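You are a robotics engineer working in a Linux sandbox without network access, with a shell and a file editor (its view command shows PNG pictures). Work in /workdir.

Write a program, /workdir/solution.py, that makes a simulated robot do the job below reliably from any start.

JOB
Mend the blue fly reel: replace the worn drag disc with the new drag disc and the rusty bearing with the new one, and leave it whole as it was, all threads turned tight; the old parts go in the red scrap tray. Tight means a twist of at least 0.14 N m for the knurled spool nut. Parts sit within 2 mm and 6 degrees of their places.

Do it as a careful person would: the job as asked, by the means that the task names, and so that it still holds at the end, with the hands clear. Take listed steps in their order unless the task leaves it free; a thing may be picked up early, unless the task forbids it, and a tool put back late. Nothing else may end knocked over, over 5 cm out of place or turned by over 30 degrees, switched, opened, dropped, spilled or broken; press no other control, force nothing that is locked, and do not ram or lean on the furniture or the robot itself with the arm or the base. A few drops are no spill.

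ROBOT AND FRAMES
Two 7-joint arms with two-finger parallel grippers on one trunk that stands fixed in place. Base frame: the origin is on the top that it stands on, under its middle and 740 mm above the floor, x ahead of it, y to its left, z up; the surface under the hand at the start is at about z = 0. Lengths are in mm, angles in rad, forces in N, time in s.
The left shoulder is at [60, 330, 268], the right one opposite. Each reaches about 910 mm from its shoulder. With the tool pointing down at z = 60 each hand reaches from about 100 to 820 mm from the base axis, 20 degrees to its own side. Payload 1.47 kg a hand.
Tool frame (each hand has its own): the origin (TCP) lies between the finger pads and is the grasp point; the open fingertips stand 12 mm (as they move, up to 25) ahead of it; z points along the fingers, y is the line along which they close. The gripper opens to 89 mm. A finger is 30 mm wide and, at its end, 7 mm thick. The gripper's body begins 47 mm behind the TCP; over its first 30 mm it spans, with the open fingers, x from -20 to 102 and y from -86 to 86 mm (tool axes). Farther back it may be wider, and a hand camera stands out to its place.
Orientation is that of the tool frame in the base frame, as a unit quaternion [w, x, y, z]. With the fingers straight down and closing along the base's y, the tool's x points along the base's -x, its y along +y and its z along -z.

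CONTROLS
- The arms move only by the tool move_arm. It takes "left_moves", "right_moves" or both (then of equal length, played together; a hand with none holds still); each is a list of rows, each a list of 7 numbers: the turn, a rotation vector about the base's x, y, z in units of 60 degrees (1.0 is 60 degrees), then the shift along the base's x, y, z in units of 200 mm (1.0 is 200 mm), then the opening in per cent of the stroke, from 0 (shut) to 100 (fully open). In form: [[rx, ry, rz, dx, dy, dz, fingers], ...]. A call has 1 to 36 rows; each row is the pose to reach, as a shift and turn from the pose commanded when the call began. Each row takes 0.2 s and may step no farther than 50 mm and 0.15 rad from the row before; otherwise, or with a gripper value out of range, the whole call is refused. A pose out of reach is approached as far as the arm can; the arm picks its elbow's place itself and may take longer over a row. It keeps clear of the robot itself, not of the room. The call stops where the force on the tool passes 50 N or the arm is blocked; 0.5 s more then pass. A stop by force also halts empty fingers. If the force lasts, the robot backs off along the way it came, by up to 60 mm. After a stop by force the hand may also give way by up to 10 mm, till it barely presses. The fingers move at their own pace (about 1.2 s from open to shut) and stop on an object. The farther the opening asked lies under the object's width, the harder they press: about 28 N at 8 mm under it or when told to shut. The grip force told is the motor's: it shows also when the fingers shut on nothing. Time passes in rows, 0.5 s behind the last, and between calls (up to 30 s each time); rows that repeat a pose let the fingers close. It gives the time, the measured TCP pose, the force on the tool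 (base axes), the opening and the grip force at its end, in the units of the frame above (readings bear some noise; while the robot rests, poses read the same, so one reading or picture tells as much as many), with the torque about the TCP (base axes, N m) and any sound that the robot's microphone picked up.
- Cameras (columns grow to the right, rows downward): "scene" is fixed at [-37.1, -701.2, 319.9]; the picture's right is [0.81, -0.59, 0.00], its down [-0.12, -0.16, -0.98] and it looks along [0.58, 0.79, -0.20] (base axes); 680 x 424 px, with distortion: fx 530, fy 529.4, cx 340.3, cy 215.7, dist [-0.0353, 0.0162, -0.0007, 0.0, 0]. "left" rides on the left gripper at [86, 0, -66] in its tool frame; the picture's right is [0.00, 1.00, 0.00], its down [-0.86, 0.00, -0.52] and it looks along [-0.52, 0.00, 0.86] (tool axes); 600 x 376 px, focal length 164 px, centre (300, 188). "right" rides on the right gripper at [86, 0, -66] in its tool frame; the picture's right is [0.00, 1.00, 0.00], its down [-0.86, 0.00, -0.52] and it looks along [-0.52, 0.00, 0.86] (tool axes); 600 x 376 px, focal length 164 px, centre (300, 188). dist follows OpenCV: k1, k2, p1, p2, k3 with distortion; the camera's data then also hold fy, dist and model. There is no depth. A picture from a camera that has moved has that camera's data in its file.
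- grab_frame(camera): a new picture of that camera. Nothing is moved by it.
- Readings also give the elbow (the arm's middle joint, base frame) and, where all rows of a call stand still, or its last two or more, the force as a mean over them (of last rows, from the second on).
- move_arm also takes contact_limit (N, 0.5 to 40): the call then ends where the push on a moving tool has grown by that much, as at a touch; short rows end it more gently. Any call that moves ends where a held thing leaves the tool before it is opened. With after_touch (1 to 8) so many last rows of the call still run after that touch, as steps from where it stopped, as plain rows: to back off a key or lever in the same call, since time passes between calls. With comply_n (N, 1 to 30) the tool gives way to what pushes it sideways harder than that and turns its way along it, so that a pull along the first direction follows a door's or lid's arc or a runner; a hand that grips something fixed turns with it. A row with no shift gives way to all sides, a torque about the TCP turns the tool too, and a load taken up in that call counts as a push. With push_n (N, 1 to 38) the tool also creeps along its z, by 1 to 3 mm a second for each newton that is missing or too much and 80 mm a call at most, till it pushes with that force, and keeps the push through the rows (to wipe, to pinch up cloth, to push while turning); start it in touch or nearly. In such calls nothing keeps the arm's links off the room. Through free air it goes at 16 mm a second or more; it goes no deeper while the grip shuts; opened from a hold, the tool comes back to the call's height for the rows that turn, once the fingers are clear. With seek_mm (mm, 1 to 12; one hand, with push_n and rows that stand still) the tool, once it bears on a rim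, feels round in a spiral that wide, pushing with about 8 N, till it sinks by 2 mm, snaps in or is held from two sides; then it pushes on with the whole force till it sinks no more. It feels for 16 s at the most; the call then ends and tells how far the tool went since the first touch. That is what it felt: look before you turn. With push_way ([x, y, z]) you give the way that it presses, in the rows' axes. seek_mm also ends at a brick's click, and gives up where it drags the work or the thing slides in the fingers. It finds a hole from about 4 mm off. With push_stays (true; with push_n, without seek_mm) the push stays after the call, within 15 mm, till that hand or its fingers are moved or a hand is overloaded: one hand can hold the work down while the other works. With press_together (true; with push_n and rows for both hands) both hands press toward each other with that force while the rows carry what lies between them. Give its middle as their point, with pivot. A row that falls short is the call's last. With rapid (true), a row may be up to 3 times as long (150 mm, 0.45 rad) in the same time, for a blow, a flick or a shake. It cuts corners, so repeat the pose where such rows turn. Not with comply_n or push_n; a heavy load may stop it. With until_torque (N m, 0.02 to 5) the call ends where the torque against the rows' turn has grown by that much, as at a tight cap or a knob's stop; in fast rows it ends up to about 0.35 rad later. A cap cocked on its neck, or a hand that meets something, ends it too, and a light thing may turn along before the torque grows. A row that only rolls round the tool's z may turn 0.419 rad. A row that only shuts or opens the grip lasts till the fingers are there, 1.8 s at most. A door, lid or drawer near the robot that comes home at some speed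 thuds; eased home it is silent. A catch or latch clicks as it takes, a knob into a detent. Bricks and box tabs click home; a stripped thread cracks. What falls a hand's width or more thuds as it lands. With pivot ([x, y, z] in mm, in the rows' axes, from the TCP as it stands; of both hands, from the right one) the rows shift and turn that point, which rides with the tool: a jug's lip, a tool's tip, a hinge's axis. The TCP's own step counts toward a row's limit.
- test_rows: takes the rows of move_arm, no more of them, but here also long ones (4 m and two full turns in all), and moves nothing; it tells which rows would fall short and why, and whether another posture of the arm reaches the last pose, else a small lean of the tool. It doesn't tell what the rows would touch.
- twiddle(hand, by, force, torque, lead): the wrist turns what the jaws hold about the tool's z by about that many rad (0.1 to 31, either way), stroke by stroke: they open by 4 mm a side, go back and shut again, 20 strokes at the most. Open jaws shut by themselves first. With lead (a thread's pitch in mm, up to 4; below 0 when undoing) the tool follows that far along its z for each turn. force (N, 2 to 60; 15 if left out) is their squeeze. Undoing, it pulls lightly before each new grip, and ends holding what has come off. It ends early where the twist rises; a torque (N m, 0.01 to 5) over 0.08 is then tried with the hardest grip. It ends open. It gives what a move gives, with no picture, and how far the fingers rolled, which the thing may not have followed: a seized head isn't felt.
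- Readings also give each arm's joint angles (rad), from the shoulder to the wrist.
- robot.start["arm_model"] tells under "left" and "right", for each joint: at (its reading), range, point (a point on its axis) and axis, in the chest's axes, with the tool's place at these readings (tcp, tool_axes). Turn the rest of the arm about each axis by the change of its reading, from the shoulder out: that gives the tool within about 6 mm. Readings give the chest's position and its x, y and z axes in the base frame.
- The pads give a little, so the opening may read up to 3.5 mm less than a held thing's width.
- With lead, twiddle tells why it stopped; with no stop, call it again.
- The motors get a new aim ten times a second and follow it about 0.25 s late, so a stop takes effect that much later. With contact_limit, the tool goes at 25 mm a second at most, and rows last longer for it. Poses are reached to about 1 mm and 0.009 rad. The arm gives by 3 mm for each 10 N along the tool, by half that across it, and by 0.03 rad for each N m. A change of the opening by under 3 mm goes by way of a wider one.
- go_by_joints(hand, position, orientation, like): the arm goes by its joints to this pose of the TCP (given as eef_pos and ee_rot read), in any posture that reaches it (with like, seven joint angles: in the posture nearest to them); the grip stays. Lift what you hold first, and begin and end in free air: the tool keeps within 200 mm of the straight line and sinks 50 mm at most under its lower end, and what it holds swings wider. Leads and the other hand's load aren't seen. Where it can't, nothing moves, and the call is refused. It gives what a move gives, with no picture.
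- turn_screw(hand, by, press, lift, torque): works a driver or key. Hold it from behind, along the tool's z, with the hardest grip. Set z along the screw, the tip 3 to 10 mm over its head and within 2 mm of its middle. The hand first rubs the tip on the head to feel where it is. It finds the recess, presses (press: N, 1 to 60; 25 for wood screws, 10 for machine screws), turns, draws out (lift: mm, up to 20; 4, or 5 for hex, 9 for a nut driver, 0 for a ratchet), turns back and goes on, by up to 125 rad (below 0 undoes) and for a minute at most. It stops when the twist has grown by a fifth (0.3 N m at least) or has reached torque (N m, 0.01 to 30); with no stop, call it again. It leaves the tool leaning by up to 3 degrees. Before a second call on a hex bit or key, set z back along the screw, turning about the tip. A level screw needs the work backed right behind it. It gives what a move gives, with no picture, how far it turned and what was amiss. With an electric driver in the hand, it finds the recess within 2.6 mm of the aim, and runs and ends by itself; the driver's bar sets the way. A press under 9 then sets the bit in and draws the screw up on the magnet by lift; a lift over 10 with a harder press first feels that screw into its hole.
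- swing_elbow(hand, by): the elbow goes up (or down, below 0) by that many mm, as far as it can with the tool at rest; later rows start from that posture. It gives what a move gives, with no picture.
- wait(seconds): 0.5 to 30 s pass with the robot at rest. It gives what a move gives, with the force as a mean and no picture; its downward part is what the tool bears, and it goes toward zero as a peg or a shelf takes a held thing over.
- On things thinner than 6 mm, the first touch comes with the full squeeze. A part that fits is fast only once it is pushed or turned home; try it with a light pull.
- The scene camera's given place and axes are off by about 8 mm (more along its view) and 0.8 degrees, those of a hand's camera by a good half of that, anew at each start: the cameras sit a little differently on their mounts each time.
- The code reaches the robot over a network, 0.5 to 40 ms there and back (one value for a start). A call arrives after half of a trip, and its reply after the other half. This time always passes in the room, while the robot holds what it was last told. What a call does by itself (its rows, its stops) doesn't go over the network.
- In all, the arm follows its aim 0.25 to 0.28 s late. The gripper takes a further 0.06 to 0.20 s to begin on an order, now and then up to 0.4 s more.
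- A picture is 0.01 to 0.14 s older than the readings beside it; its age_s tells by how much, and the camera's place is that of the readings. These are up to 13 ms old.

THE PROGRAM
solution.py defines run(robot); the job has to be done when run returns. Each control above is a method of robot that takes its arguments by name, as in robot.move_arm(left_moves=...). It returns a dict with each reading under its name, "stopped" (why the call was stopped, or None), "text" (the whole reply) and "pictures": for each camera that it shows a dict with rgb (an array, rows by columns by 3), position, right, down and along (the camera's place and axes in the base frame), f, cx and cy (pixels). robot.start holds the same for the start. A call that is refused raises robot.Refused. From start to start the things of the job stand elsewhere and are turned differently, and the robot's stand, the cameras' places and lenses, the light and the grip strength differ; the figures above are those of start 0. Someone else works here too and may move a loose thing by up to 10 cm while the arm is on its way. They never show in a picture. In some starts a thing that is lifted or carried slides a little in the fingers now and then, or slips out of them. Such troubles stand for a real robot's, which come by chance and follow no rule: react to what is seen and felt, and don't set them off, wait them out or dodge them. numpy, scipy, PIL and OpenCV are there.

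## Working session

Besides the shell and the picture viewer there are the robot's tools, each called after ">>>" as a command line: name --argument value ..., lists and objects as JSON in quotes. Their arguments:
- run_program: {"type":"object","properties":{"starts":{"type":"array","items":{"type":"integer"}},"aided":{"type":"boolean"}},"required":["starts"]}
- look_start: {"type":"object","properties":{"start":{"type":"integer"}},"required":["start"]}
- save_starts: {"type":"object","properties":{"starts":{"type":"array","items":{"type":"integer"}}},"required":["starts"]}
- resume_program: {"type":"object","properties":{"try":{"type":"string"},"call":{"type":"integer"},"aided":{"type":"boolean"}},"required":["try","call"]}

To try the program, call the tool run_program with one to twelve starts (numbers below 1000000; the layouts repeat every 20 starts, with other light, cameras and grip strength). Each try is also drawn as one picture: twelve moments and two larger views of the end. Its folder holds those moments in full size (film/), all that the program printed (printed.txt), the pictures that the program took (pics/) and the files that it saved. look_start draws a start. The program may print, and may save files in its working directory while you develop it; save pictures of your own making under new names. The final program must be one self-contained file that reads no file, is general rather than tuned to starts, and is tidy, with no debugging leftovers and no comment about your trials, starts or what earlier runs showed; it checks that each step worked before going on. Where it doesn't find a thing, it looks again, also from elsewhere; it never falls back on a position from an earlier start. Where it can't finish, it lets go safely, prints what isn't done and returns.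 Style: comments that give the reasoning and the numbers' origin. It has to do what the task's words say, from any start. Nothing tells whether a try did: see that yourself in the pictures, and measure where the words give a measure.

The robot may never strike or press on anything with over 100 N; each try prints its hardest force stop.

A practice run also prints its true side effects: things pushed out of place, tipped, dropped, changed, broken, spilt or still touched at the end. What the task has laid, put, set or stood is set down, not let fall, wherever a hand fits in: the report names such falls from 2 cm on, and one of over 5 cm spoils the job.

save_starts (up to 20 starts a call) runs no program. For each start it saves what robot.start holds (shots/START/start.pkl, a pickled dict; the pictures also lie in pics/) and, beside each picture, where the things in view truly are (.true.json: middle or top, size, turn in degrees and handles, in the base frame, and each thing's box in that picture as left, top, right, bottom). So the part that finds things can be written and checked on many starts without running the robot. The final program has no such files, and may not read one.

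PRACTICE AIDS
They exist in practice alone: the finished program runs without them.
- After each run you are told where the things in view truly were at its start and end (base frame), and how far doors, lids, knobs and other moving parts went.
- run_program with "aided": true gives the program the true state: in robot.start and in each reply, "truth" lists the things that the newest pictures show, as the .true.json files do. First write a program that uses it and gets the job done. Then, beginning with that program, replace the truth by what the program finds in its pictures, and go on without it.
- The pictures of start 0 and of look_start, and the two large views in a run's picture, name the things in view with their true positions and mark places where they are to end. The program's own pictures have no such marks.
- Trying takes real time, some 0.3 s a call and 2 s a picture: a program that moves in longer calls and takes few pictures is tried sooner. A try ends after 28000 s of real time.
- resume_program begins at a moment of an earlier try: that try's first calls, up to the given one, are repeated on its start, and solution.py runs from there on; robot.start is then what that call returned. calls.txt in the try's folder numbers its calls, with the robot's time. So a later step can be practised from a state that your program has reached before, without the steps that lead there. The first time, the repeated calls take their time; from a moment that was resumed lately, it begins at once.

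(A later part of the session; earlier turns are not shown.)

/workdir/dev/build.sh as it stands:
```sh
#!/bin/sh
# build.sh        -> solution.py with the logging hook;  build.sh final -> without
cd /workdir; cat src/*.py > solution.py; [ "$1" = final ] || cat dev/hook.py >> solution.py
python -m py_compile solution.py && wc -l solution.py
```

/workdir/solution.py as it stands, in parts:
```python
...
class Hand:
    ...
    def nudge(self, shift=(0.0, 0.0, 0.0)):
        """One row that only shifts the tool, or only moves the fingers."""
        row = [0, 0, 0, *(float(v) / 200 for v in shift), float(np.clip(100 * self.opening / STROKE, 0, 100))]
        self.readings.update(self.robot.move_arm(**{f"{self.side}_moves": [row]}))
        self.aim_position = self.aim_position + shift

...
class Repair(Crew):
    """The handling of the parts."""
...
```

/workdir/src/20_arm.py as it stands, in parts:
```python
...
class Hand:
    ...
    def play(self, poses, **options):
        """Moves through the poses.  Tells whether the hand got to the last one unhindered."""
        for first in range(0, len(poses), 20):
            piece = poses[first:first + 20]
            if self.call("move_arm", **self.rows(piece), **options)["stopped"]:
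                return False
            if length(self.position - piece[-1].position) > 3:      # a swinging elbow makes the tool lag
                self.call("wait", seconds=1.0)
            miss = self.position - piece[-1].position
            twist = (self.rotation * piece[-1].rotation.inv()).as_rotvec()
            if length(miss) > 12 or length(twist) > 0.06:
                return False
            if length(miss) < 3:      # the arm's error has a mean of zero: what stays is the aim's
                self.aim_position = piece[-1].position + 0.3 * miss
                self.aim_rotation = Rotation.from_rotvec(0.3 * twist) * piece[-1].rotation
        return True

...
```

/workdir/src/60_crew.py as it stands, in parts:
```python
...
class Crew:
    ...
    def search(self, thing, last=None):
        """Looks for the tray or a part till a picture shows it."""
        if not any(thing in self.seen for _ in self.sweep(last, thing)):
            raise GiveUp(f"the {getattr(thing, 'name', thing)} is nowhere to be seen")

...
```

>>> run_program --starts '[20,22,23,24,26,28,30,31,32,34,36,37]' --aided true

```text
start 20: the program ran to its end; ended at 813 s after 325 calls; force stops 0; side effects: none; picture: runs/017_start20/film.png
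truly, at the start (base frame, mm): new drag disc middle [364.0, -241.0, 5.0], turned -158.0 degrees; new bearing middle [354.0, 125.0, 4.0], turned -43.0 degrees; reel spool middle [348.0, 0.0, 52.0], turned -90.0 degrees; knurled spool nut middle [348.0, 0.0, 72.0], turned -90.0 degrees; red scrap tray top [448.0, 300.0, 4.0], turned -93.0 degrees; scrap tray middle [448.0, 300.0, 11.0], turned -93.0 degrees; reel leaflet middle [598.0, -26.0, 133.0], turned -80.0 degrees
truly, at the end (base frame, mm): new drag disc middle [348.0, 0.0, 30.0], turned -180.0 degrees; clutch plate middle [348.0, 0.0, 40.0], turned -90.0 degrees; new bearing middle [348.0, 0.0, 49.0], turned -43.0 degrees; reel spool middle [348.0, 0.0, 52.0], turned -89.0 degrees; knurled spool nut middle [348.0, 0.0, 72.0], turned -31.0 degrees; worn drag disc middle [449.0, 282.0, 9.0], turned -82.0 degrees; rusty bearing middle [451.0, 333.0, 8.0], turned -75.0 degrees; red scrap tray top [448.0, 300.0, 4.0], turned -93.0 degrees
Trying again: the fingers did not close on the new drag disc.
The reel is mended and the old parts are in the tray.

start 22: the program ran to its end; ended at 327 s after 115 calls; force stops 0; side effects: none; picture: runs/017_start22/film.png
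truly, at the start (base frame, mm): new drag disc middle [197.0, -309.0, 5.0], turned -26.0 degrees; new bearing middle [12.0, -176.0, 4.0], turned -146.0 degrees; reel spool middle [198.0, -100.0, 52.0], turned -90.0 degrees; knurled spool nut middle [198.0, -100.0, 72.0], turned -90.0 degrees; red scrap tray top [298.0, 200.0, 4.0], turned -93.0 degrees; reel oil bottle middle [528.0, -620.0, 48.0], turned -90.0 degrees; reel cleaner bottle middle [548.0, -710.0, 70.0], turned -90.0 degrees; reel leaflet middle [479.0, -121.0, 133.0], turned -93.0 degrees; scrap tray middle [298.0, 200.0, 11.0], turned -93.0 degrees
truly, at the end (base frame, mm): new drag disc middle [197.0, -309.0, 5.0], turned -26.0 degrees; clutch plate middle [198.0, -100.0, 40.0], turned -90.0 degrees; new bearing middle [12.0, -176.0, 4.0], turned -146.0 degrees; reel spool middle [209.0, 379.0, 17.0], turned -127.0 degrees; knurled spool nut middle [230.0, 46.0, 6.0], turned 0.0 degrees; worn drag disc middle [198.0, -100.0, 30.0], turned -90.0 degrees; rusty bearing middle [198.0, -100.0, 49.0], turned -90.0 degrees; red scrap tray top [298.0, 200.0, 4.0], turned -93.0 degrees
Trying again: the spool has left the fingers.
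Stopped: the spool is nowhere to be seen. Not done: take off the spool, scrap the rusty bearing, take off the clutch plate, scrap the worn drag disc, fit the new drag disc, fit the clutch plate, fit the new bearing, fit the spool, tighten the spool nut, turn back the spool.

start 23: the program ran to its end; ended at 1003 s after 394 calls; force stops 0; side effects: none; picture: runs/017_start23/film.png
truly, at the start (base frame, mm): new drag disc middle [19.0, -103.0, 5.0], turned -53.0 degrees; new bearing middle [57.0, -206.0, 4.0], turned -110.0 degrees; reel spool middle [148.0, 0.0, 52.0], turned -90.0 degrees; knurled spool nut middle [148.0, 0.0, 72.0], turned -90.0 degrees; red scrap tray top [248.0, 300.0, 4.0], turned -93.0 degrees; reel leaflet middle [416.0, -17.0, 133.0], turned -100.0 degrees; scrap tray middle [248.0, 300.0, 11.0], turned -93.0 degrees
truly, at the end (base frame, mm): reel spool middle [148.0, 0.0, 52.0], turned -89.0 degrees; knurled spool nut middle [148.0, 0.0, 72.0], turned -45.0 degrees; worn drag disc middle [250.0, 318.0, 9.0], turned 44.0 degrees; rusty bearing middle [248.0, 267.0, 8.0], turned 105.0 degrees; red scrap tray top [248.0, 300.0, 4.0], turned -93.0 degrees
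Trying again: the left hand cannot get to [248. 333.].
The reel is mended and the old parts are in the tray.

start 24: the program ran to its end; ended at 945 s after 478 calls; force stops 0; side effects: none; picture: runs/017_start24/film.png
truly, at the start (base frame, mm): new drag disc middle [309.0, -347.0, 5.0], turned 78.0 degrees; new bearing middle [229.0, -182.0, 4.0], turned 145.0 degrees; reel spool middle [298.0, 0.0, 52.0], turned -90.0 degrees; knurled spool nut middle [298.0, 0.0, 72.0], turned -90.0 degrees; red scrap tray top [398.0, 300.0, 4.0], turned -93.0 degrees; reel leaflet middle [551.0, -153.0, 133.0], turned -90.0 degrees; scrap tray middle [398.0, 300.0, 11.0], turned -93.0 degrees
truly, at the end (base frame, mm): reel spool middle [298.0, 0.0, 52.0], turned -65.0 degrees; knurled spool nut middle [298.0, -20.0, 68.0], turned 83.0 degrees; worn drag disc middle [394.0, 283.0, 9.0], turned -120.0 degrees; rusty bearing middle [400.0, 333.0, 8.0], turned -75.0 degrees; red scrap tray top [398.0, 300.0, 4.0], turned -93.0 degrees
Trying again: the clutch plate has left the fingers.
Trying again: the fingers did not close on the spool nut.
Trying again: the spool nut has left the fingers.
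Trying again: the spool nut did not run down and tighten (the grip shut on nothing).
Trying again: the spool nut does not come off.
Trying again: the spool nut does not come off.
Trying again: the spool nut does not come off.
Trying again: the spool nut does not come off.
Stopped: no attempt with the spool nut worked. Not done: tighten the spool nut, turn back the spool.

start 26: the program ran to its end; ended at 1073 s after 395 calls; force stops 0; side effects: none; picture: runs/017_start26/film.png
truly, at the start (base frame, mm): new drag disc middle [154.0, -232.0, 5.0], turned -149.0 degrees; new bearing middle [258.0, -230.0, 4.0], turned -36.0 degrees; reel spool middle [148.0, -50.0, 52.0], turned -90.0 degrees; knurled spool nut middle [148.0, -50.0, 72.0], turned -90.0 degrees; red scrap tray top [248.0, 250.0, 4.0], turned -93.0 degrees; reel leaflet middle [401.0, -140.0, 133.0], turned -92.0 degrees
truly, at the end (base frame, mm): reel spool middle [148.0, -50.0, 52.0], turned -92.0 degrees; knurled spool nut middle [148.0, -50.0, 72.0], turned -136.0 degrees; worn drag disc middle [247.0, 268.0, 9.0], turned 75.0 degrees; rusty bearing middle [246.0, 216.0, 8.0], turned 45.0 degrees; red scrap tray top [248.0, 250.0, 4.0], turned -93.0 degrees; reel leaflet middle [401.0, -140.0, 133.0], turned -92.0 degrees
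Trying again: the left hand cannot get to [251. 285.].
Trying again: the fingers did not close on the spool nut.
The reel is mended and the old parts are in the tray.

start 28: the program ran to its end; ended at 846 s after 334 calls; force stops 0; side effects: none; picture: runs/017_start28/film.png
truly, at the start (base frame, mm): new drag disc middle [322.0, -434.0, 5.0], turned -130.0 degrees; new bearing middle [317.0, -343.0, 4.0], turned 56.0 degrees; reel spool middle [248.0, -100.0, 52.0], turned -90.0 degrees; knurled spool nut middle [248.0, -100.0, 72.0], turned -90.0 degrees; red scrap tray top [348.0, 200.0, 4.0], turned -93.0 degrees; reel leaflet middle [510.0, -114.0, 133.0], turned -90.0 degrees; reel oil bottle middle [578.0, -620.0, 48.0], turned -90.0 degrees; reel cleaner bottle middle [598.0, -710.0, 70.0], turned -90.0 degrees
truly, at the end (base frame, mm): reel spool middle [248.0, -100.0, 52.0], turned -90.0 degrees; knurled spool nut middle [248.0, -100.0, 72.0], turned 6.0 degrees; worn drag disc middle [348.0, 181.0, 9.0], turned -23.0 degrees; rusty bearing middle [349.0, 233.0, 8.0], turned 0.0 degrees; red scrap tray top [348.0, 200.0, 4.0], turned -93.0 degrees
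The reel is mended and the old parts are in the tray.

start 30: the program ran to its end; ended at 846 s after 330 calls; force stops 0; side effects: none; picture: runs/017_start30/film.png
truly, at the start (base frame, mm): new drag disc middle [300.0, -187.0, 5.0], turned 27.0 degrees; new bearing middle [206.0, -178.0, 4.0], turned -122.0 degrees; reel spool middle [198.0, -50.0, 52.0], turned -90.0 degrees; knurled spool nut middle [198.0, -50.0, 72.0], turned -90.0 degrees; red scrap tray top [298.0, 250.0, 4.0], turned -93.0 degrees; reel leaflet middle [498.0, -160.0, 133.0], turned -93.0 degrees; scrap tray middle [298.0, 250.0, 11.0], turned -93.0 degrees; reel oil bottle middle [528.0, -570.0, 48.0], turned -90.0 degrees
truly, at the end (base frame, mm): reel spool middle [198.0, -50.0, 52.0], turned -90.0 degrees; knurled spool nut middle [198.0, -50.0, 72.0], turned 89.0 degrees; worn drag disc middle [299.0, 268.0, 9.0], turned -105.0 degrees; rusty bearing middle [297.0, 215.0, 8.0], turned -106.0 degrees; red scrap tray top [298.0, 251.0, 4.0], turned -93.0 degrees; reel leaflet middle [498.0, -160.0, 133.0], turned -93.0 degrees
The reel is mended and the old parts are in the tray.

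start 31: the program ran to its end; ended at 852 s after 332 calls; force stops 0; side effects: none; picture: runs/017_start31/film.png
truly, at the start (base frame, mm): new drag disc middle [351.0, -136.0, 5.0], turned -100.0 degrees; new bearing middle [228.0, -153.0, 4.0], turned -62.0 degrees; reel spool middle [248.0, 50.0, 52.0], turned -90.0 degrees; knurled spool nut middle [248.0, 50.0, 72.0], turned -90.0 degrees; red scrap tray top [348.0, 350.0, 4.0], turned -93.0 degrees; reel leaflet middle [531.0, 12.0, 133.0], turned -86.0 degrees; scrap tray middle [348.0, 350.0, 11.0], turned -93.0 degrees
truly, at the end (base frame, mm): new drag disc middle [248.0, 50.0, 30.0], turned -90.0 degrees; clutch plate middle [248.0, 50.0, 40.0], turned -91.0 degrees; new bearing middle [248.0, 50.0, 49.0], turned -62.0 degrees; reel spool middle [248.0, 50.0, 52.0], turned -89.0 degrees; knurled spool nut middle [248.0, 50.0, 72.0], turned 25.0 degrees; worn drag disc middle [350.0, 367.0, 9.0], turned 45.0 degrees; rusty bearing middle [346.0, 314.0, 8.0], turned -76.0 degrees; red scrap tray top [348.0, 350.0, 4.0], turned -93.0 degrees
The reel is mended and the old parts are in the tray.

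start 32: the program ran to its end; ended at 856 s after 354 calls; force stops 0; side effects: none; picture: runs/017_start32/film.png
truly, at the start (base frame, mm): new drag disc middle [199.0, -222.0, 5.0], turned -25.0 degrees; new bearing middle [347.0, -189.0, 4.0], turned 65.0 degrees; reel spool middle [248.0, -50.0, 52.0], turned -90.0 degrees; knurled spool nut middle [248.0, -50.0, 72.0], turned -90.0 degrees; red scrap tray top [348.0, 250.0, 4.0], turned -93.0 degrees; reel leaflet middle [554.0, -131.0, 133.0], turned -91.0 degrees; scrap tray middle [348.0, 250.0, 11.0], turned -93.0 degrees
truly, at the end (base frame, mm): new drag disc middle [248.0, -50.0, 30.0], turned 0.0 degrees; clutch plate middle [248.0, -50.0, 40.0], turned -91.0 degrees; reel spool middle [248.0, -50.0, 52.0], turned -90.0 degrees; knurled spool nut middle [248.0, -50.0, 72.0], turned 43.0 degrees; worn drag disc middle [351.0, 271.0, 9.0], turned -75.0 degrees; rusty bearing middle [347.0, 217.0, 8.0], turned -105.0 degrees; red scrap tray top [348.0, 250.0, 4.0], turned -93.0 degrees
The reel is mended and the old parts are in the tray.

start 34: the program ran to its end; ended at 818 s after 294 calls; force stops 0; side effects: none; picture: runs/017_start34/film.png
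truly, at the start (base frame, mm): new drag disc middle [224.0, -193.0, 5.0], turned -60.0 degrees; new bearing middle [315.0, -126.0, 4.0], turned 175.0 degrees; reel spool middle [248.0, 0.0, 52.0], turned -90.0 degrees; knurled spool nut middle [248.0, 0.0, 72.0], turned -90.0 degrees; red scrap tray top [348.0, 300.0, 4.0], turned -93.0 degrees; scrap tray middle [348.0, 300.0, 11.0], turned -93.0 degrees; reel leaflet middle [526.0, -29.0, 133.0], turned -96.0 degrees
truly, at the end (base frame, mm): new drag disc middle [248.0, 0.0, 30.0], turned 0.0 degrees; clutch plate middle [248.0, 1.0, 40.0], turned -90.0 degrees; new bearing middle [248.0, 0.0, 49.0], turned 174.0 degrees; reel spool middle [248.0, 0.0, 52.0], turned -89.0 degrees; knurled spool nut middle [248.0, 0.0, 72.0], turned 14.0 degrees; worn drag disc middle [347.0, 285.0, 9.0], turned -150.0 degrees; rusty bearing middle [351.0, 335.0, 8.0], turned -75.0 degrees; red scrap tray top [348.0, 300.0, 4.0], turned -93.0 degrees
The reel is mended and the old parts are in the tray.

start 36: the program ran to its end; ended at 822 s after 324 calls; force stops 0; side effects: none; picture: runs/017_start36/film.png
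truly, at the start (base frame, mm): new drag disc middle [259.0, -218.0, 5.0], turned 1.0 degrees; new bearing middle [447.0, -222.0, 4.0], turned 113.0 degrees; reel spool middle [298.0, -50.0, 52.0], turned -90.0 degrees; knurled spool nut middle [298.0, -50.0, 72.0], turned -90.0 degrees; red scrap tray top [398.0, 250.0, 4.0], turned -93.0 degrees; reel leaflet middle [606.0, -21.0, 133.0], turned -88.0 degrees; scrap tray middle [398.0, 250.0, 11.0], turned -93.0 degrees; reel oil bottle middle [628.0, -570.0, 48.0], turned -90.0 degrees
truly, at the end (base frame, mm): new drag disc middle [298.0, -50.0, 30.0], turned 1.0 degrees; clutch plate middle [298.0, -50.0, 40.0], turned -90.0 degrees; reel spool middle [298.0, -50.0, 52.0], turned -90.0 degrees; knurled spool nut middle [298.0, -50.0, 72.0], turned -29.0 degrees; worn drag disc middle [397.0, 232.0, 9.0], turned -135.0 degrees; rusty bearing middle [399.0, 285.0, 8.0], turned -135.0 degrees; red scrap tray top [398.0, 250.0, 4.0], turned -93.0 degrees
Trying again: the rusty bearing has left the fingers.
The reel is mended and the old parts are in the tray.

start 37: the program ran to its end; ended at 855 s after 326 calls; force stops 0; side effects: none; picture: runs/017_start37/film.png
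truly, at the start (base frame, mm): new drag disc middle [197.0, -275.0, 5.0], turned 155.0 degrees; new bearing middle [304.0, -104.0, 4.0], turned -131.0 degrees; reel spool middle [298.0, 50.0, 52.0], turned -90.0 degrees; knurled spool nut middle [298.0, 50.0, 72.0], turned -90.0 degrees; red scrap tray top [398.0, 350.0, 4.0], turned -93.0 degrees; reel leaflet middle [570.0, 17.0, 133.0], turned -80.0 degrees; scrap tray middle [398.0, 350.0, 11.0], turned -93.0 degrees
truly, at the end (base frame, mm): reel spool middle [298.0, 50.0, 52.0], turned -90.0 degrees; knurled spool nut middle [298.0, 50.0, 72.0], turned 88.0 degrees; worn drag disc middle [399.0, 365.0, 9.0], turned -15.0 degrees; rusty bearing middle [397.0, 315.0, 8.0], turned -76.0 degrees; red scrap tray top [398.0, 350.0, 4.0], turned -93.0 degrees
The reel is mended and the old parts are in the tray.
```

```bash
cd /workdir; cat > dev/sg <<'EOF'
#!/bin/sh
dev/seg $1 $2 $3 400 | sed -E 's/el \[[^]]*\] j \[[^]]*\]//' | cut -c1-${4:-170}
EOF
chmod +x dev/sg; n=$(grep -m1 'left the fingers' runs/017_start22/log.txt | sed 's/^\[\([0-9]*\).*/\1/'); dev/sg 017_start22 $((n-12)) $((n+12)) 220
```

```text
[69 278]   . l n3 contact=6 [199.7, -100, 82.5] h-90 F [0.3, 0.2, -0.4] g 32.5  
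[70 279]   . l n1 [197.8, -100.6, 83.8] h-90 F [-1.2, -0.5, 0.3] g 32.5  
[71 279]   . l n1 [198, -100.5, 83.7] h-90 F [-0.6, -0.1, -0.4] g 32.5  
[72 280]   . l n1 [199.6, -100.1, 83.5] h-90 F [0.3, 0.3, 0.4] g 32.5  
[73 281]   . l n1 [199.4, -100.1, 83.5] h-90 F [0, 0.4, 0.2] g 32.5  
[74 282]   . l n1 [199.6, -99.9, 82.2] h-90 F [1, -0.6, -0.4] g 32.5  
[75 282]   . l n1 [198.1, -100.7, 82.4] h-90 F [-0.7, 0.5, -0.1] g 32.5  
[76 283]   . l n1 [199.5, -99.7, 83.6] h-90 F [0.3, 0.1, 1] g 32.5  
[77 284]   . l n1 [198.8, -100.6, 83.5] h-90 F [0.2, -0.4, 1] g 32.5  
[78 285]   . l n1 [198.5, -100.7, 83.5] h-90 F [0.2, -0.3, -0.7] g 24.8  
[79 288]   . l n7 contact=20 [198.2, -102.5, 146.4] h-90 F [-0.8, 0.1, -1.3] g 24.8  
[79 288] LAY_ASIDE left
[81 292]   . l n19 [396.1, 361.4, 145.2] h-90 F [0.2, 0.2, 0.4] g 14.3   heard: thud
[81 292] !! lay_aside Setback('the spool has left the fingers')
[81 292] RECOVER left spool
[81 292] SEARCH left spool [396, 361]
[83 293]   . l n20 [396.9, 362.5, 146.1] h-90 F [0.8, 0.5, 0.8] g 14.3  STOP 1: the held thing left the tool
[85 294]   . l n3 [382, 407.4, 227.8] h-75 F [-0.9, 0, -0.5] g 14.3  
[88 297]    sees (unseen spool [209, 379, 17] t168)
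[90 300]   . l n11 [232.4, 112.3, 329.9] h-52 F [0, 0.7, -0.1] g 14.3  
[92 302]    sees (unseen spool nut [230, 46, 6] t0) | tray [299, 198] e[0.9, -1.7]
```

View /workdir/runs/017_start22/film.png

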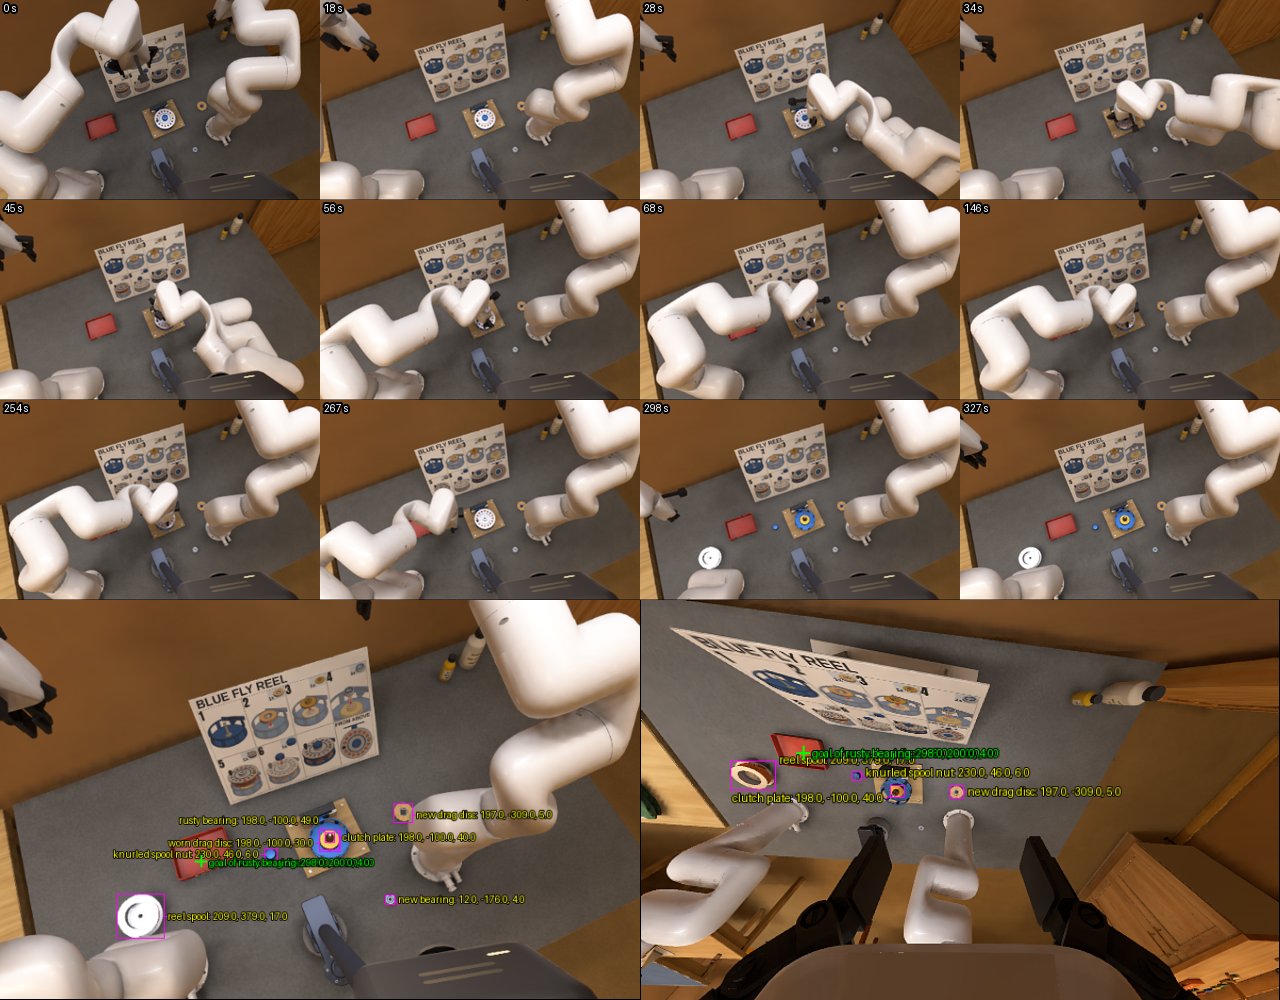

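```bash
cd /workdir; n=$(grep -m1 'did not close on the spool nut' runs/017_start24/log.txt | sed 's/^\[\([0-9]*\).*/\1/'); dev/sg 017_start24 $((n-4)) $((n+82)) 200 | grep -v ' n1 \[.* g \(4[12]\|3[56]\)\.[0-9] *$' | sed -E 's/\| (worn|rusty|tray).*//'
```

```text
[335 691]   . l n3 contact=6 [169.5, -1.3, 28.2] h-135 F [0, 1.2, -0.7] g 42.2  
[338 694]   . l n1 [168.4, -0.6, 28.2] h-135 F [0.2, 0.2, 0.2] g 18.5  
[339 695] !! pick Setback('the fingers did not close on the spool nut')
[339 695] RECOVER left spool nut
[340 699]   . l n9 contact=20 [167.9, -1.6, 116.4] h-135 F [-0.7, -1.1, -0.2] g 36.3  
[340 699] SEARCH left spool nut [169, -0]
[342 703]   . l n20 [119.1, 0.3, 229.3] h-0 F [0, 0.4, 0.8] g 36.3  
[344 704]    sees spool nut [156, 71, 0] e[2.1, -1.2]
[344 704] SCREW_ON left spool nut
[344 704] PICK left spool nut
[344 704] REST left
[346 709]   . l n16 [418.8, 297.1, 499.7] h-5 F [-0.5, -0.1, 0.5] g 36.3  
[349 714]   . r n18 [153.9, 72.3, 115.8] h30 F [0.3, 0.4, -0.3] g 41.7  
[351 715]    sees spool nut [156, 73, 0] e[1.5, 0.7]
[353 720]   . r n15 contact=6 [156.6, 72.8, 41.5] h30 F [-0.4, 0.7, -0.7] g 41.7  
[354 721]   . r n3 contact=6 [155.6, 72.1, 29.4] h30 F [0.1, 0.1, 0.5] g 41.7  
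[362 727]   . r n1 [155.9, 73.1, 28.2] h30 F [0.3, -0.6, -0.3] g 27.9  
[363 731]   . r n10 contact=20 [156, 73.6, 117.4] h30 F [-0.4, 0.4, -0.7] g 27.1  
[365 736]   . r n20 [271.5, 18.7, 117.1] h135 F [-0.2, 0.4, 0.3] g 17.5  STOP 20: the held thing left the tool
[365 736] RECOVER right spool nut
[365 736] SEARCH right spool nut [272, 19]
[367 738]   . r n4 [315.5, -6.3, 226.7] h150 F [0.1, -1, 0.3] g 17.5  
[370 740]    sees spool nut [279, 40, 56] e[1, -0.1] TILT180 
[370 740] SCREW_ON right spool nut
[370 740] PICK right spool nut
[373 743]   . r n4 [278, 42.4, 118.8] h150 F [1, 0.7, -0.3] g 35.6  
[376 746]    sees spool nut [280, 39, 56] e[2.4, -0.6] TILT180 
[378 748]   . r n5 contact=6 [280.5, 38.2, 98.1] h150 F [0, -0.2, -0.2] g 35.6  
[379 750]   . r n3 contact=6 [279.7, 38.4, 84.9] h150 F [0.2, 0.1, 1.1] g 35.6  
[383 753]   . r n1 [280.6, 39.2, 83.9] h150 F [0.4, 0.6, 0.3] g 27.7  
[384 755]   . r n4 contact=20 [282, 38.7, 118.3] h150 F [0.2, 0.1, -0.6] g 27.7  
[386 756]   . r n3 [298.2, -1.8, 117.4] h135 F [0.3, 0.3, -0.2] g 27.7  
[388 757] PIC v034 present HELD true offset [2.8, -0.1] dz 0.5 tilt 179 yaw -64.0
[389 758]   . r n4 contact=4 [297.3, -0.2, 104.9] h135 F [-0.3, 0, 0.7] g 27.7  
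[390 759]   . r n1 [298.5, 0.7, 105.1] h135 F [-0.1, 0.4, -0.3] g 27.7  
[391 760]   . r n1 [299.2, -0.1, 104.8] h135 F [0.1, -0.1, -1.2] g 27.7  
[392 761]   . r n1 [299.1, -0, 104.9] h135 F [-0.6, 0.1, -0.4] g 27.7  
[393 761]   . r n1 [297.5, 0.3, 104.7] h135 F [-1, 0.6, -0.5] g 27.7  
[394 762]   . r n1 [298.4, -0.8, 104.7] h135 F [-0.2, 0.6, -0.9] g 27.7  
[395 763]   . r n1 [299.2, -0.2, 105.7] h135 F [-0.2, 0.5, -0.4] g 27.7  
[396 763]   . r n1 [298.6, 0.6, 104.5] h135 F [0.2, -0.6, 0.5] g 27.7  
[397 764]   . r n1 [299.2, -0.3, 104.6] h135 F [0.2, 0.6, 0.2] g 27.7  
[398 765]   . r n1 [298.1, 1.1, 105.3] h135 F [-0.3, 0.3, -0.4] g 27.7  
[399 766]   . r n1 [298.6, 0.5, 105.3] h135 F [-0.1, 0.4, -1.1] g 27.7  
[400 783]   . r n2 push_n=6 seek_mm=2 [298.8, -0.6, 101] h133 F [1.8, -0.2, 6.3] g 27.3   the right went: [-0.2, -1.6, -0.2]
[401 785]   . r n10 push_n=6 until_t=0.12 [297.6, 0.2, 100.8] h-31 F [-0.7, -0.5, 6.8] g 27.3  
[413 814]   . twiddle r by=31 force=20 lead=1.25 torque=0.23 [297.2, 2.2, 100.2] h89 F [0.2, 0.7, -0.1] g 0.1  the grip shut on nothing fingers rolled: 1.047 strokes: 1
[414 815]   . r n2 contact=20 [297.3, 1.7, 108.8] h89 F [0.7, -0.9, -0.7] g 0.1  STOP 2: the held thing left the tool
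[415 816]   . r n1 contact=20 [297, 2.6, 115.3] h89 F [0.3, -0.1, 0.1] g 0.1  
[415 816] RECOVER right spool nut
[415 816] SCREW_ON right spool nut
[415 816] PICK right spool nut
[420 819]   . r n3 contact=6 [297.8, 0.2, 101] h90 F [-0.2, 0.2, -0.1] g 36.0  
[421 838]   . twiddle r by=-31 force=25 lead=-1.25 torque=0.5 [296.7, 1.5, 102.7] h113 F [-0.5, 0.3, 0.7] g 13.1  it turns too hard, or the strokes slip, at about 0.02 N m fingers rolled: -0.279 strok
```

```bash
cd /workdir; for f in runs/01[0127]_*/log.txt; do grep -B3 '!! \(pick\|lay_aside\|present\|scrap\|fit\).*left the fingers' $f | grep ' \. ' | sed -E 's/el \[[^]]*\]//; s/ j \[[^]]*\]//; s/F \[[^]]*\]//; s/move_arm//' | awk -v f=$(basename $(dirname $f)) '{print f, $0}' | cut -c1-170; done | uniq
```

```text
012_start13 [196 495]   .  l left_mo=10 contact=20 [318.5, 14.0, 120.9] h180  g 18.5  
012_start13 [198 499]   .  l left_mo=20 [278.1, -100.6, 121.1] h-46  g 11.6  
012_start13 [199 500]   .  l left_mo=9 [273.8, -105.6, 120.0] h-39  g 9.1  stopped in row 3 (left hand): the held thing left the tool; the commanded pose is now the measu
012_start38 [128 384]   .  r right_m=1 [197.5, 50.0, 63.6] h15  g 18.5  
012_start38 [129 386]   .  r right_m=6 contact=20 [197.5, 49.6, 94.7] h15  g 8.7  stopped in row 5 (right hand): the held thing left the tool; the commanded pose is now t
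012_start38 [130 387]   .  r right_m=3 contact=20 [197.5, 50.0, 118.8] h15  g 8.7  
012_start5 [203 497]   .  l left_mo=1 [297.3, -0.3, 107.1] h-15  g 18.4  
012_start5 [204 498]   .  l left_mo=2 push_n=5 [297.5, -0.1, 102.9] h-15  g 18.4  
012_start5 [205 502]   .  l left_mo=2 push_n=5 seek_mm=4 [298.1, -0.5, 74.2] h-15  g 8.5  stopped in row 2 (left hand): the held thing left the tool; the commanded pose i
012_start7 [55 264]   .  r right_m=6 [500.5, -75.3, 119.1] h-90  g 27.0  
012_start7 [56 269]   .  r right_m=18 contact=4 [499.7, -75.6, 33.9] h-90  g 27.0  
012_start7 [57 270]   .  r right_m=8 contact=3 [501.3, -75.2, 36.6] h-90  g 14.0  stopped in row 3 (right hand): the force on the tool changed by as much as was asked; th
012_start7 [240 583]   .  l left_mo=1 [320.6, 15.7, 55.2] h-0  g 25.0  
012_start7 [241 585]   .  l left_mo=9 contact=20 [320.6, 15.7, 86.7] h-0  g 15.6  stopped in row 4 (left hand): the held thing left the tool; the commanded pose is now th
012_start7 [242 588]   .  l left_mo=6 contact=20 [320.4, 15.4, 145.3] h-0  g 15.6  
012_start7 [277 639]   .  l left_mo=1 [503.0, -74.1, 28.6] h-90  g 26.8  
012_start7 [278 640]   .  l left_mo=10 contact=20 [502.9, -73.7, 44.7] h-90  g 17.4  stopped in row 3 (left hand): the held thing left the tool; the commanded pose is now
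012_start7 [279 644]   .  l left_mo=8 contact=20 [502.8, -74.8, 119.7] h-90  g 17.4  
017_start22 [79 288]   .  l left_mo=7 contact=20 [198.2, -102.5, 146.4] h-90  g 24.8  
017_start22 [81 292]   .  l left_mo=19 [396.1, 361.4, 145.2] h-90  g 14.3   heard: thud
017_start24 [207 498]   .  r right_m=1 [351.6, 165.0, 29.5] h135  g 18.6  
017_start24 [208 501]   .  r right_m=10 contact=20 [351.7, 167.9, 70.7] h135  g 9.5  stopped in row 6 (right hand): the held thing left the tool; the commanded pose is no
017_start24 [209 503]   .  r right_m=5 contact=20 [351.4, 164.4, 120.8] h135  g 9.5  
017_start24 [362 727]   .  r right_m=1 [155.9, 73.1, 28.2] h30  g 27.9  
017_start24 [363 731]   .  r right_m=10 contact=20 [156.0, 73.6, 117.4] h30  g 27.1  
017_start24 [365 736]   .  r right_m=20 [271.5, 18.7, 117.1] h135  g 17.5  stopped in row 20 (right hand): the held thing left the tool; the commanded pose is now the mea
017_start36 [92 318]   .  l left_mo=17 [308.0, 300.6, 169.3] h-29  g 11.8  stopped in row 12 (left hand): the held thing left the tool; the commanded pose is now the meas
```

```bash
cd /workdir; sed -n '390,393p' runs/017_start24/calls.txt | cut -c1-260; python - <<'EOF'
import re,glob,collections
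cnt=collections.Counter()
for f in glob.glob('/workdir/runs/017_*/log.txt'):
    run=0; lastg=None
    for l in open(f):
        m=re.search(r'move_arm . (?:left_mo|right_m)=1 \[(.*?)\].* g ([\d.]+)',l)
        g=re.search(r' g ([\d.]+)',l)
        if m and lastg is not None and abs(float(m[2])-lastg)<1: run+=1
        elif ' . ' in l:
            if run: cnt[run]+=1
            run=0
        if g: lastg=float(g[1])
print(sorted(cnt.items()))
EOF
```

```text
390 759.2 s move_arm
391 759.9 s move_arm
392 760.6 s move_arm
393 761.3 s move_arm
[(1, 197), (2, 50), (3, 27), (4, 17), (5, 8), (6, 6), (7, 7), (8, 5), (9, 2), (10, 19)]
```

```bash
cd /workdir; dev/build.sh final; cat >> solution.py <<'EOF'
def run(robot):
    rp=Repair(robot); h=rp.hand
    for s in ([0.2,0,0],[0.45,0,0],[0,0,0.45],[0.3,0.3,0],[0.7,0,0]):
        h.nudge(np.array([0,5.,0])); p0=h.position; out=[]
        for k in range(8):
            h.nudge(np.array(s,float)); out.append(np.round(h.position-p0,1).tolist())
        print(s,out)
EOF
```

```text
1269 solution.py
```

>>> run_program --starts '[0]' --aided true

```text
start 0: the program ran to its end; ended at 33 s after 45 calls; force stops 0; side effects: none; picture: runs/018_start0/film.png
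truly, at the start (base frame, mm): new drag disc middle [364.0, -241.0, 5.0], turned -158.0 degrees; new bearing middle [354.0, 125.0, 4.0], turned -43.0 degrees; reel spool middle [348.0, 0.0, 52.0], turned -90.0 degrees; knurled spool nut middle [348.0, 0.0, 72.0], turned -90.0 degrees; red scrap tray top [448.0, 300.0, 4.0], turned -93.0 degrees; scrap tray middle [448.0, 300.0, 11.0], turned -93.0 degrees; reel leaflet middle [598.0, -26.0, 133.0], turned -80.0 degrees
truly, at the end (base frame, mm): new drag disc middle [364.0, -241.0, 5.0], turned -158.0 degrees; new bearing middle [354.0, 125.0, 4.0], turned -43.0 degrees; reel spool middle [348.0, 0.0, 52.0], turned -90.0 degrees; knurled spool nut middle [348.0, 0.0, 72.0], turned -90.0 degrees; red scrap tray top [448.0, 300.0, 4.0], turned -93.0 degrees; scrap tray middle [448.0, 300.0, 11.0], turned -93.0 degrees; reel leaflet middle [598.0, -26.0, 133.0], turned -80.0 degrees
[0.2, 0, 0] [[0.1, -0.2, 0.2], [0.1, -0.2, 0.2], [0.1, -0.2, 0.2], [0.1, -0.2, 0.2], [0.9, -1.1, 0.2], [0.8, -1.0, 0.3], [1.2, -0.1, 0.2], [1.2, -0.1, 0.3]]
[0.45, 0, 0] [[0.0, -0.3, -0.4], [1.1, -1.1, -0.2], [2.1, -1.0, -0.1], [1.7, -1.0, 0.2], [1.7, -1.0, 0.1], [2.8, -1.5, 0.1], [2.7, -1.5, 0.1], [3.6, -2.2, 0.1]]
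[0, 0, 0.45] [[0.0, -0.1, 0.0], [-0.1, 0.0, 1.0], [-0.1, 0.0, 0.9], [-0.2, 0.0, 1.8], [0.4, 0.8, 2.7], [0.4, 0.8, 2.6], [0.5, 0.8, 3.8], [0.4, 0.7, 4.9]]
[0.3, 0.3, 0] [[0.0, -0.1, -0.3], [0.6, 0.6, -0.3], [0.6, 0.6, -0.3], [1.1, 1.6, -0.2], [1.3, 1.5, 0.7], [2.7, 1.8, -0.2], [1.7, 2.3, 1.0], [3.2, 2.6, 0.5]]
[0.7, 0, 0] [[1.6, 0.5, 0.0], [2.4, -0.5, -0.2], [2.3, -0.1, -1.2], [3.8, -0.1, -0.9], [3.7, -0.1, -1.0], [4.7, 0.0, -0.9], [4.5, 0.2, -0.7], [6.1, 0.3, -0.6]]
```

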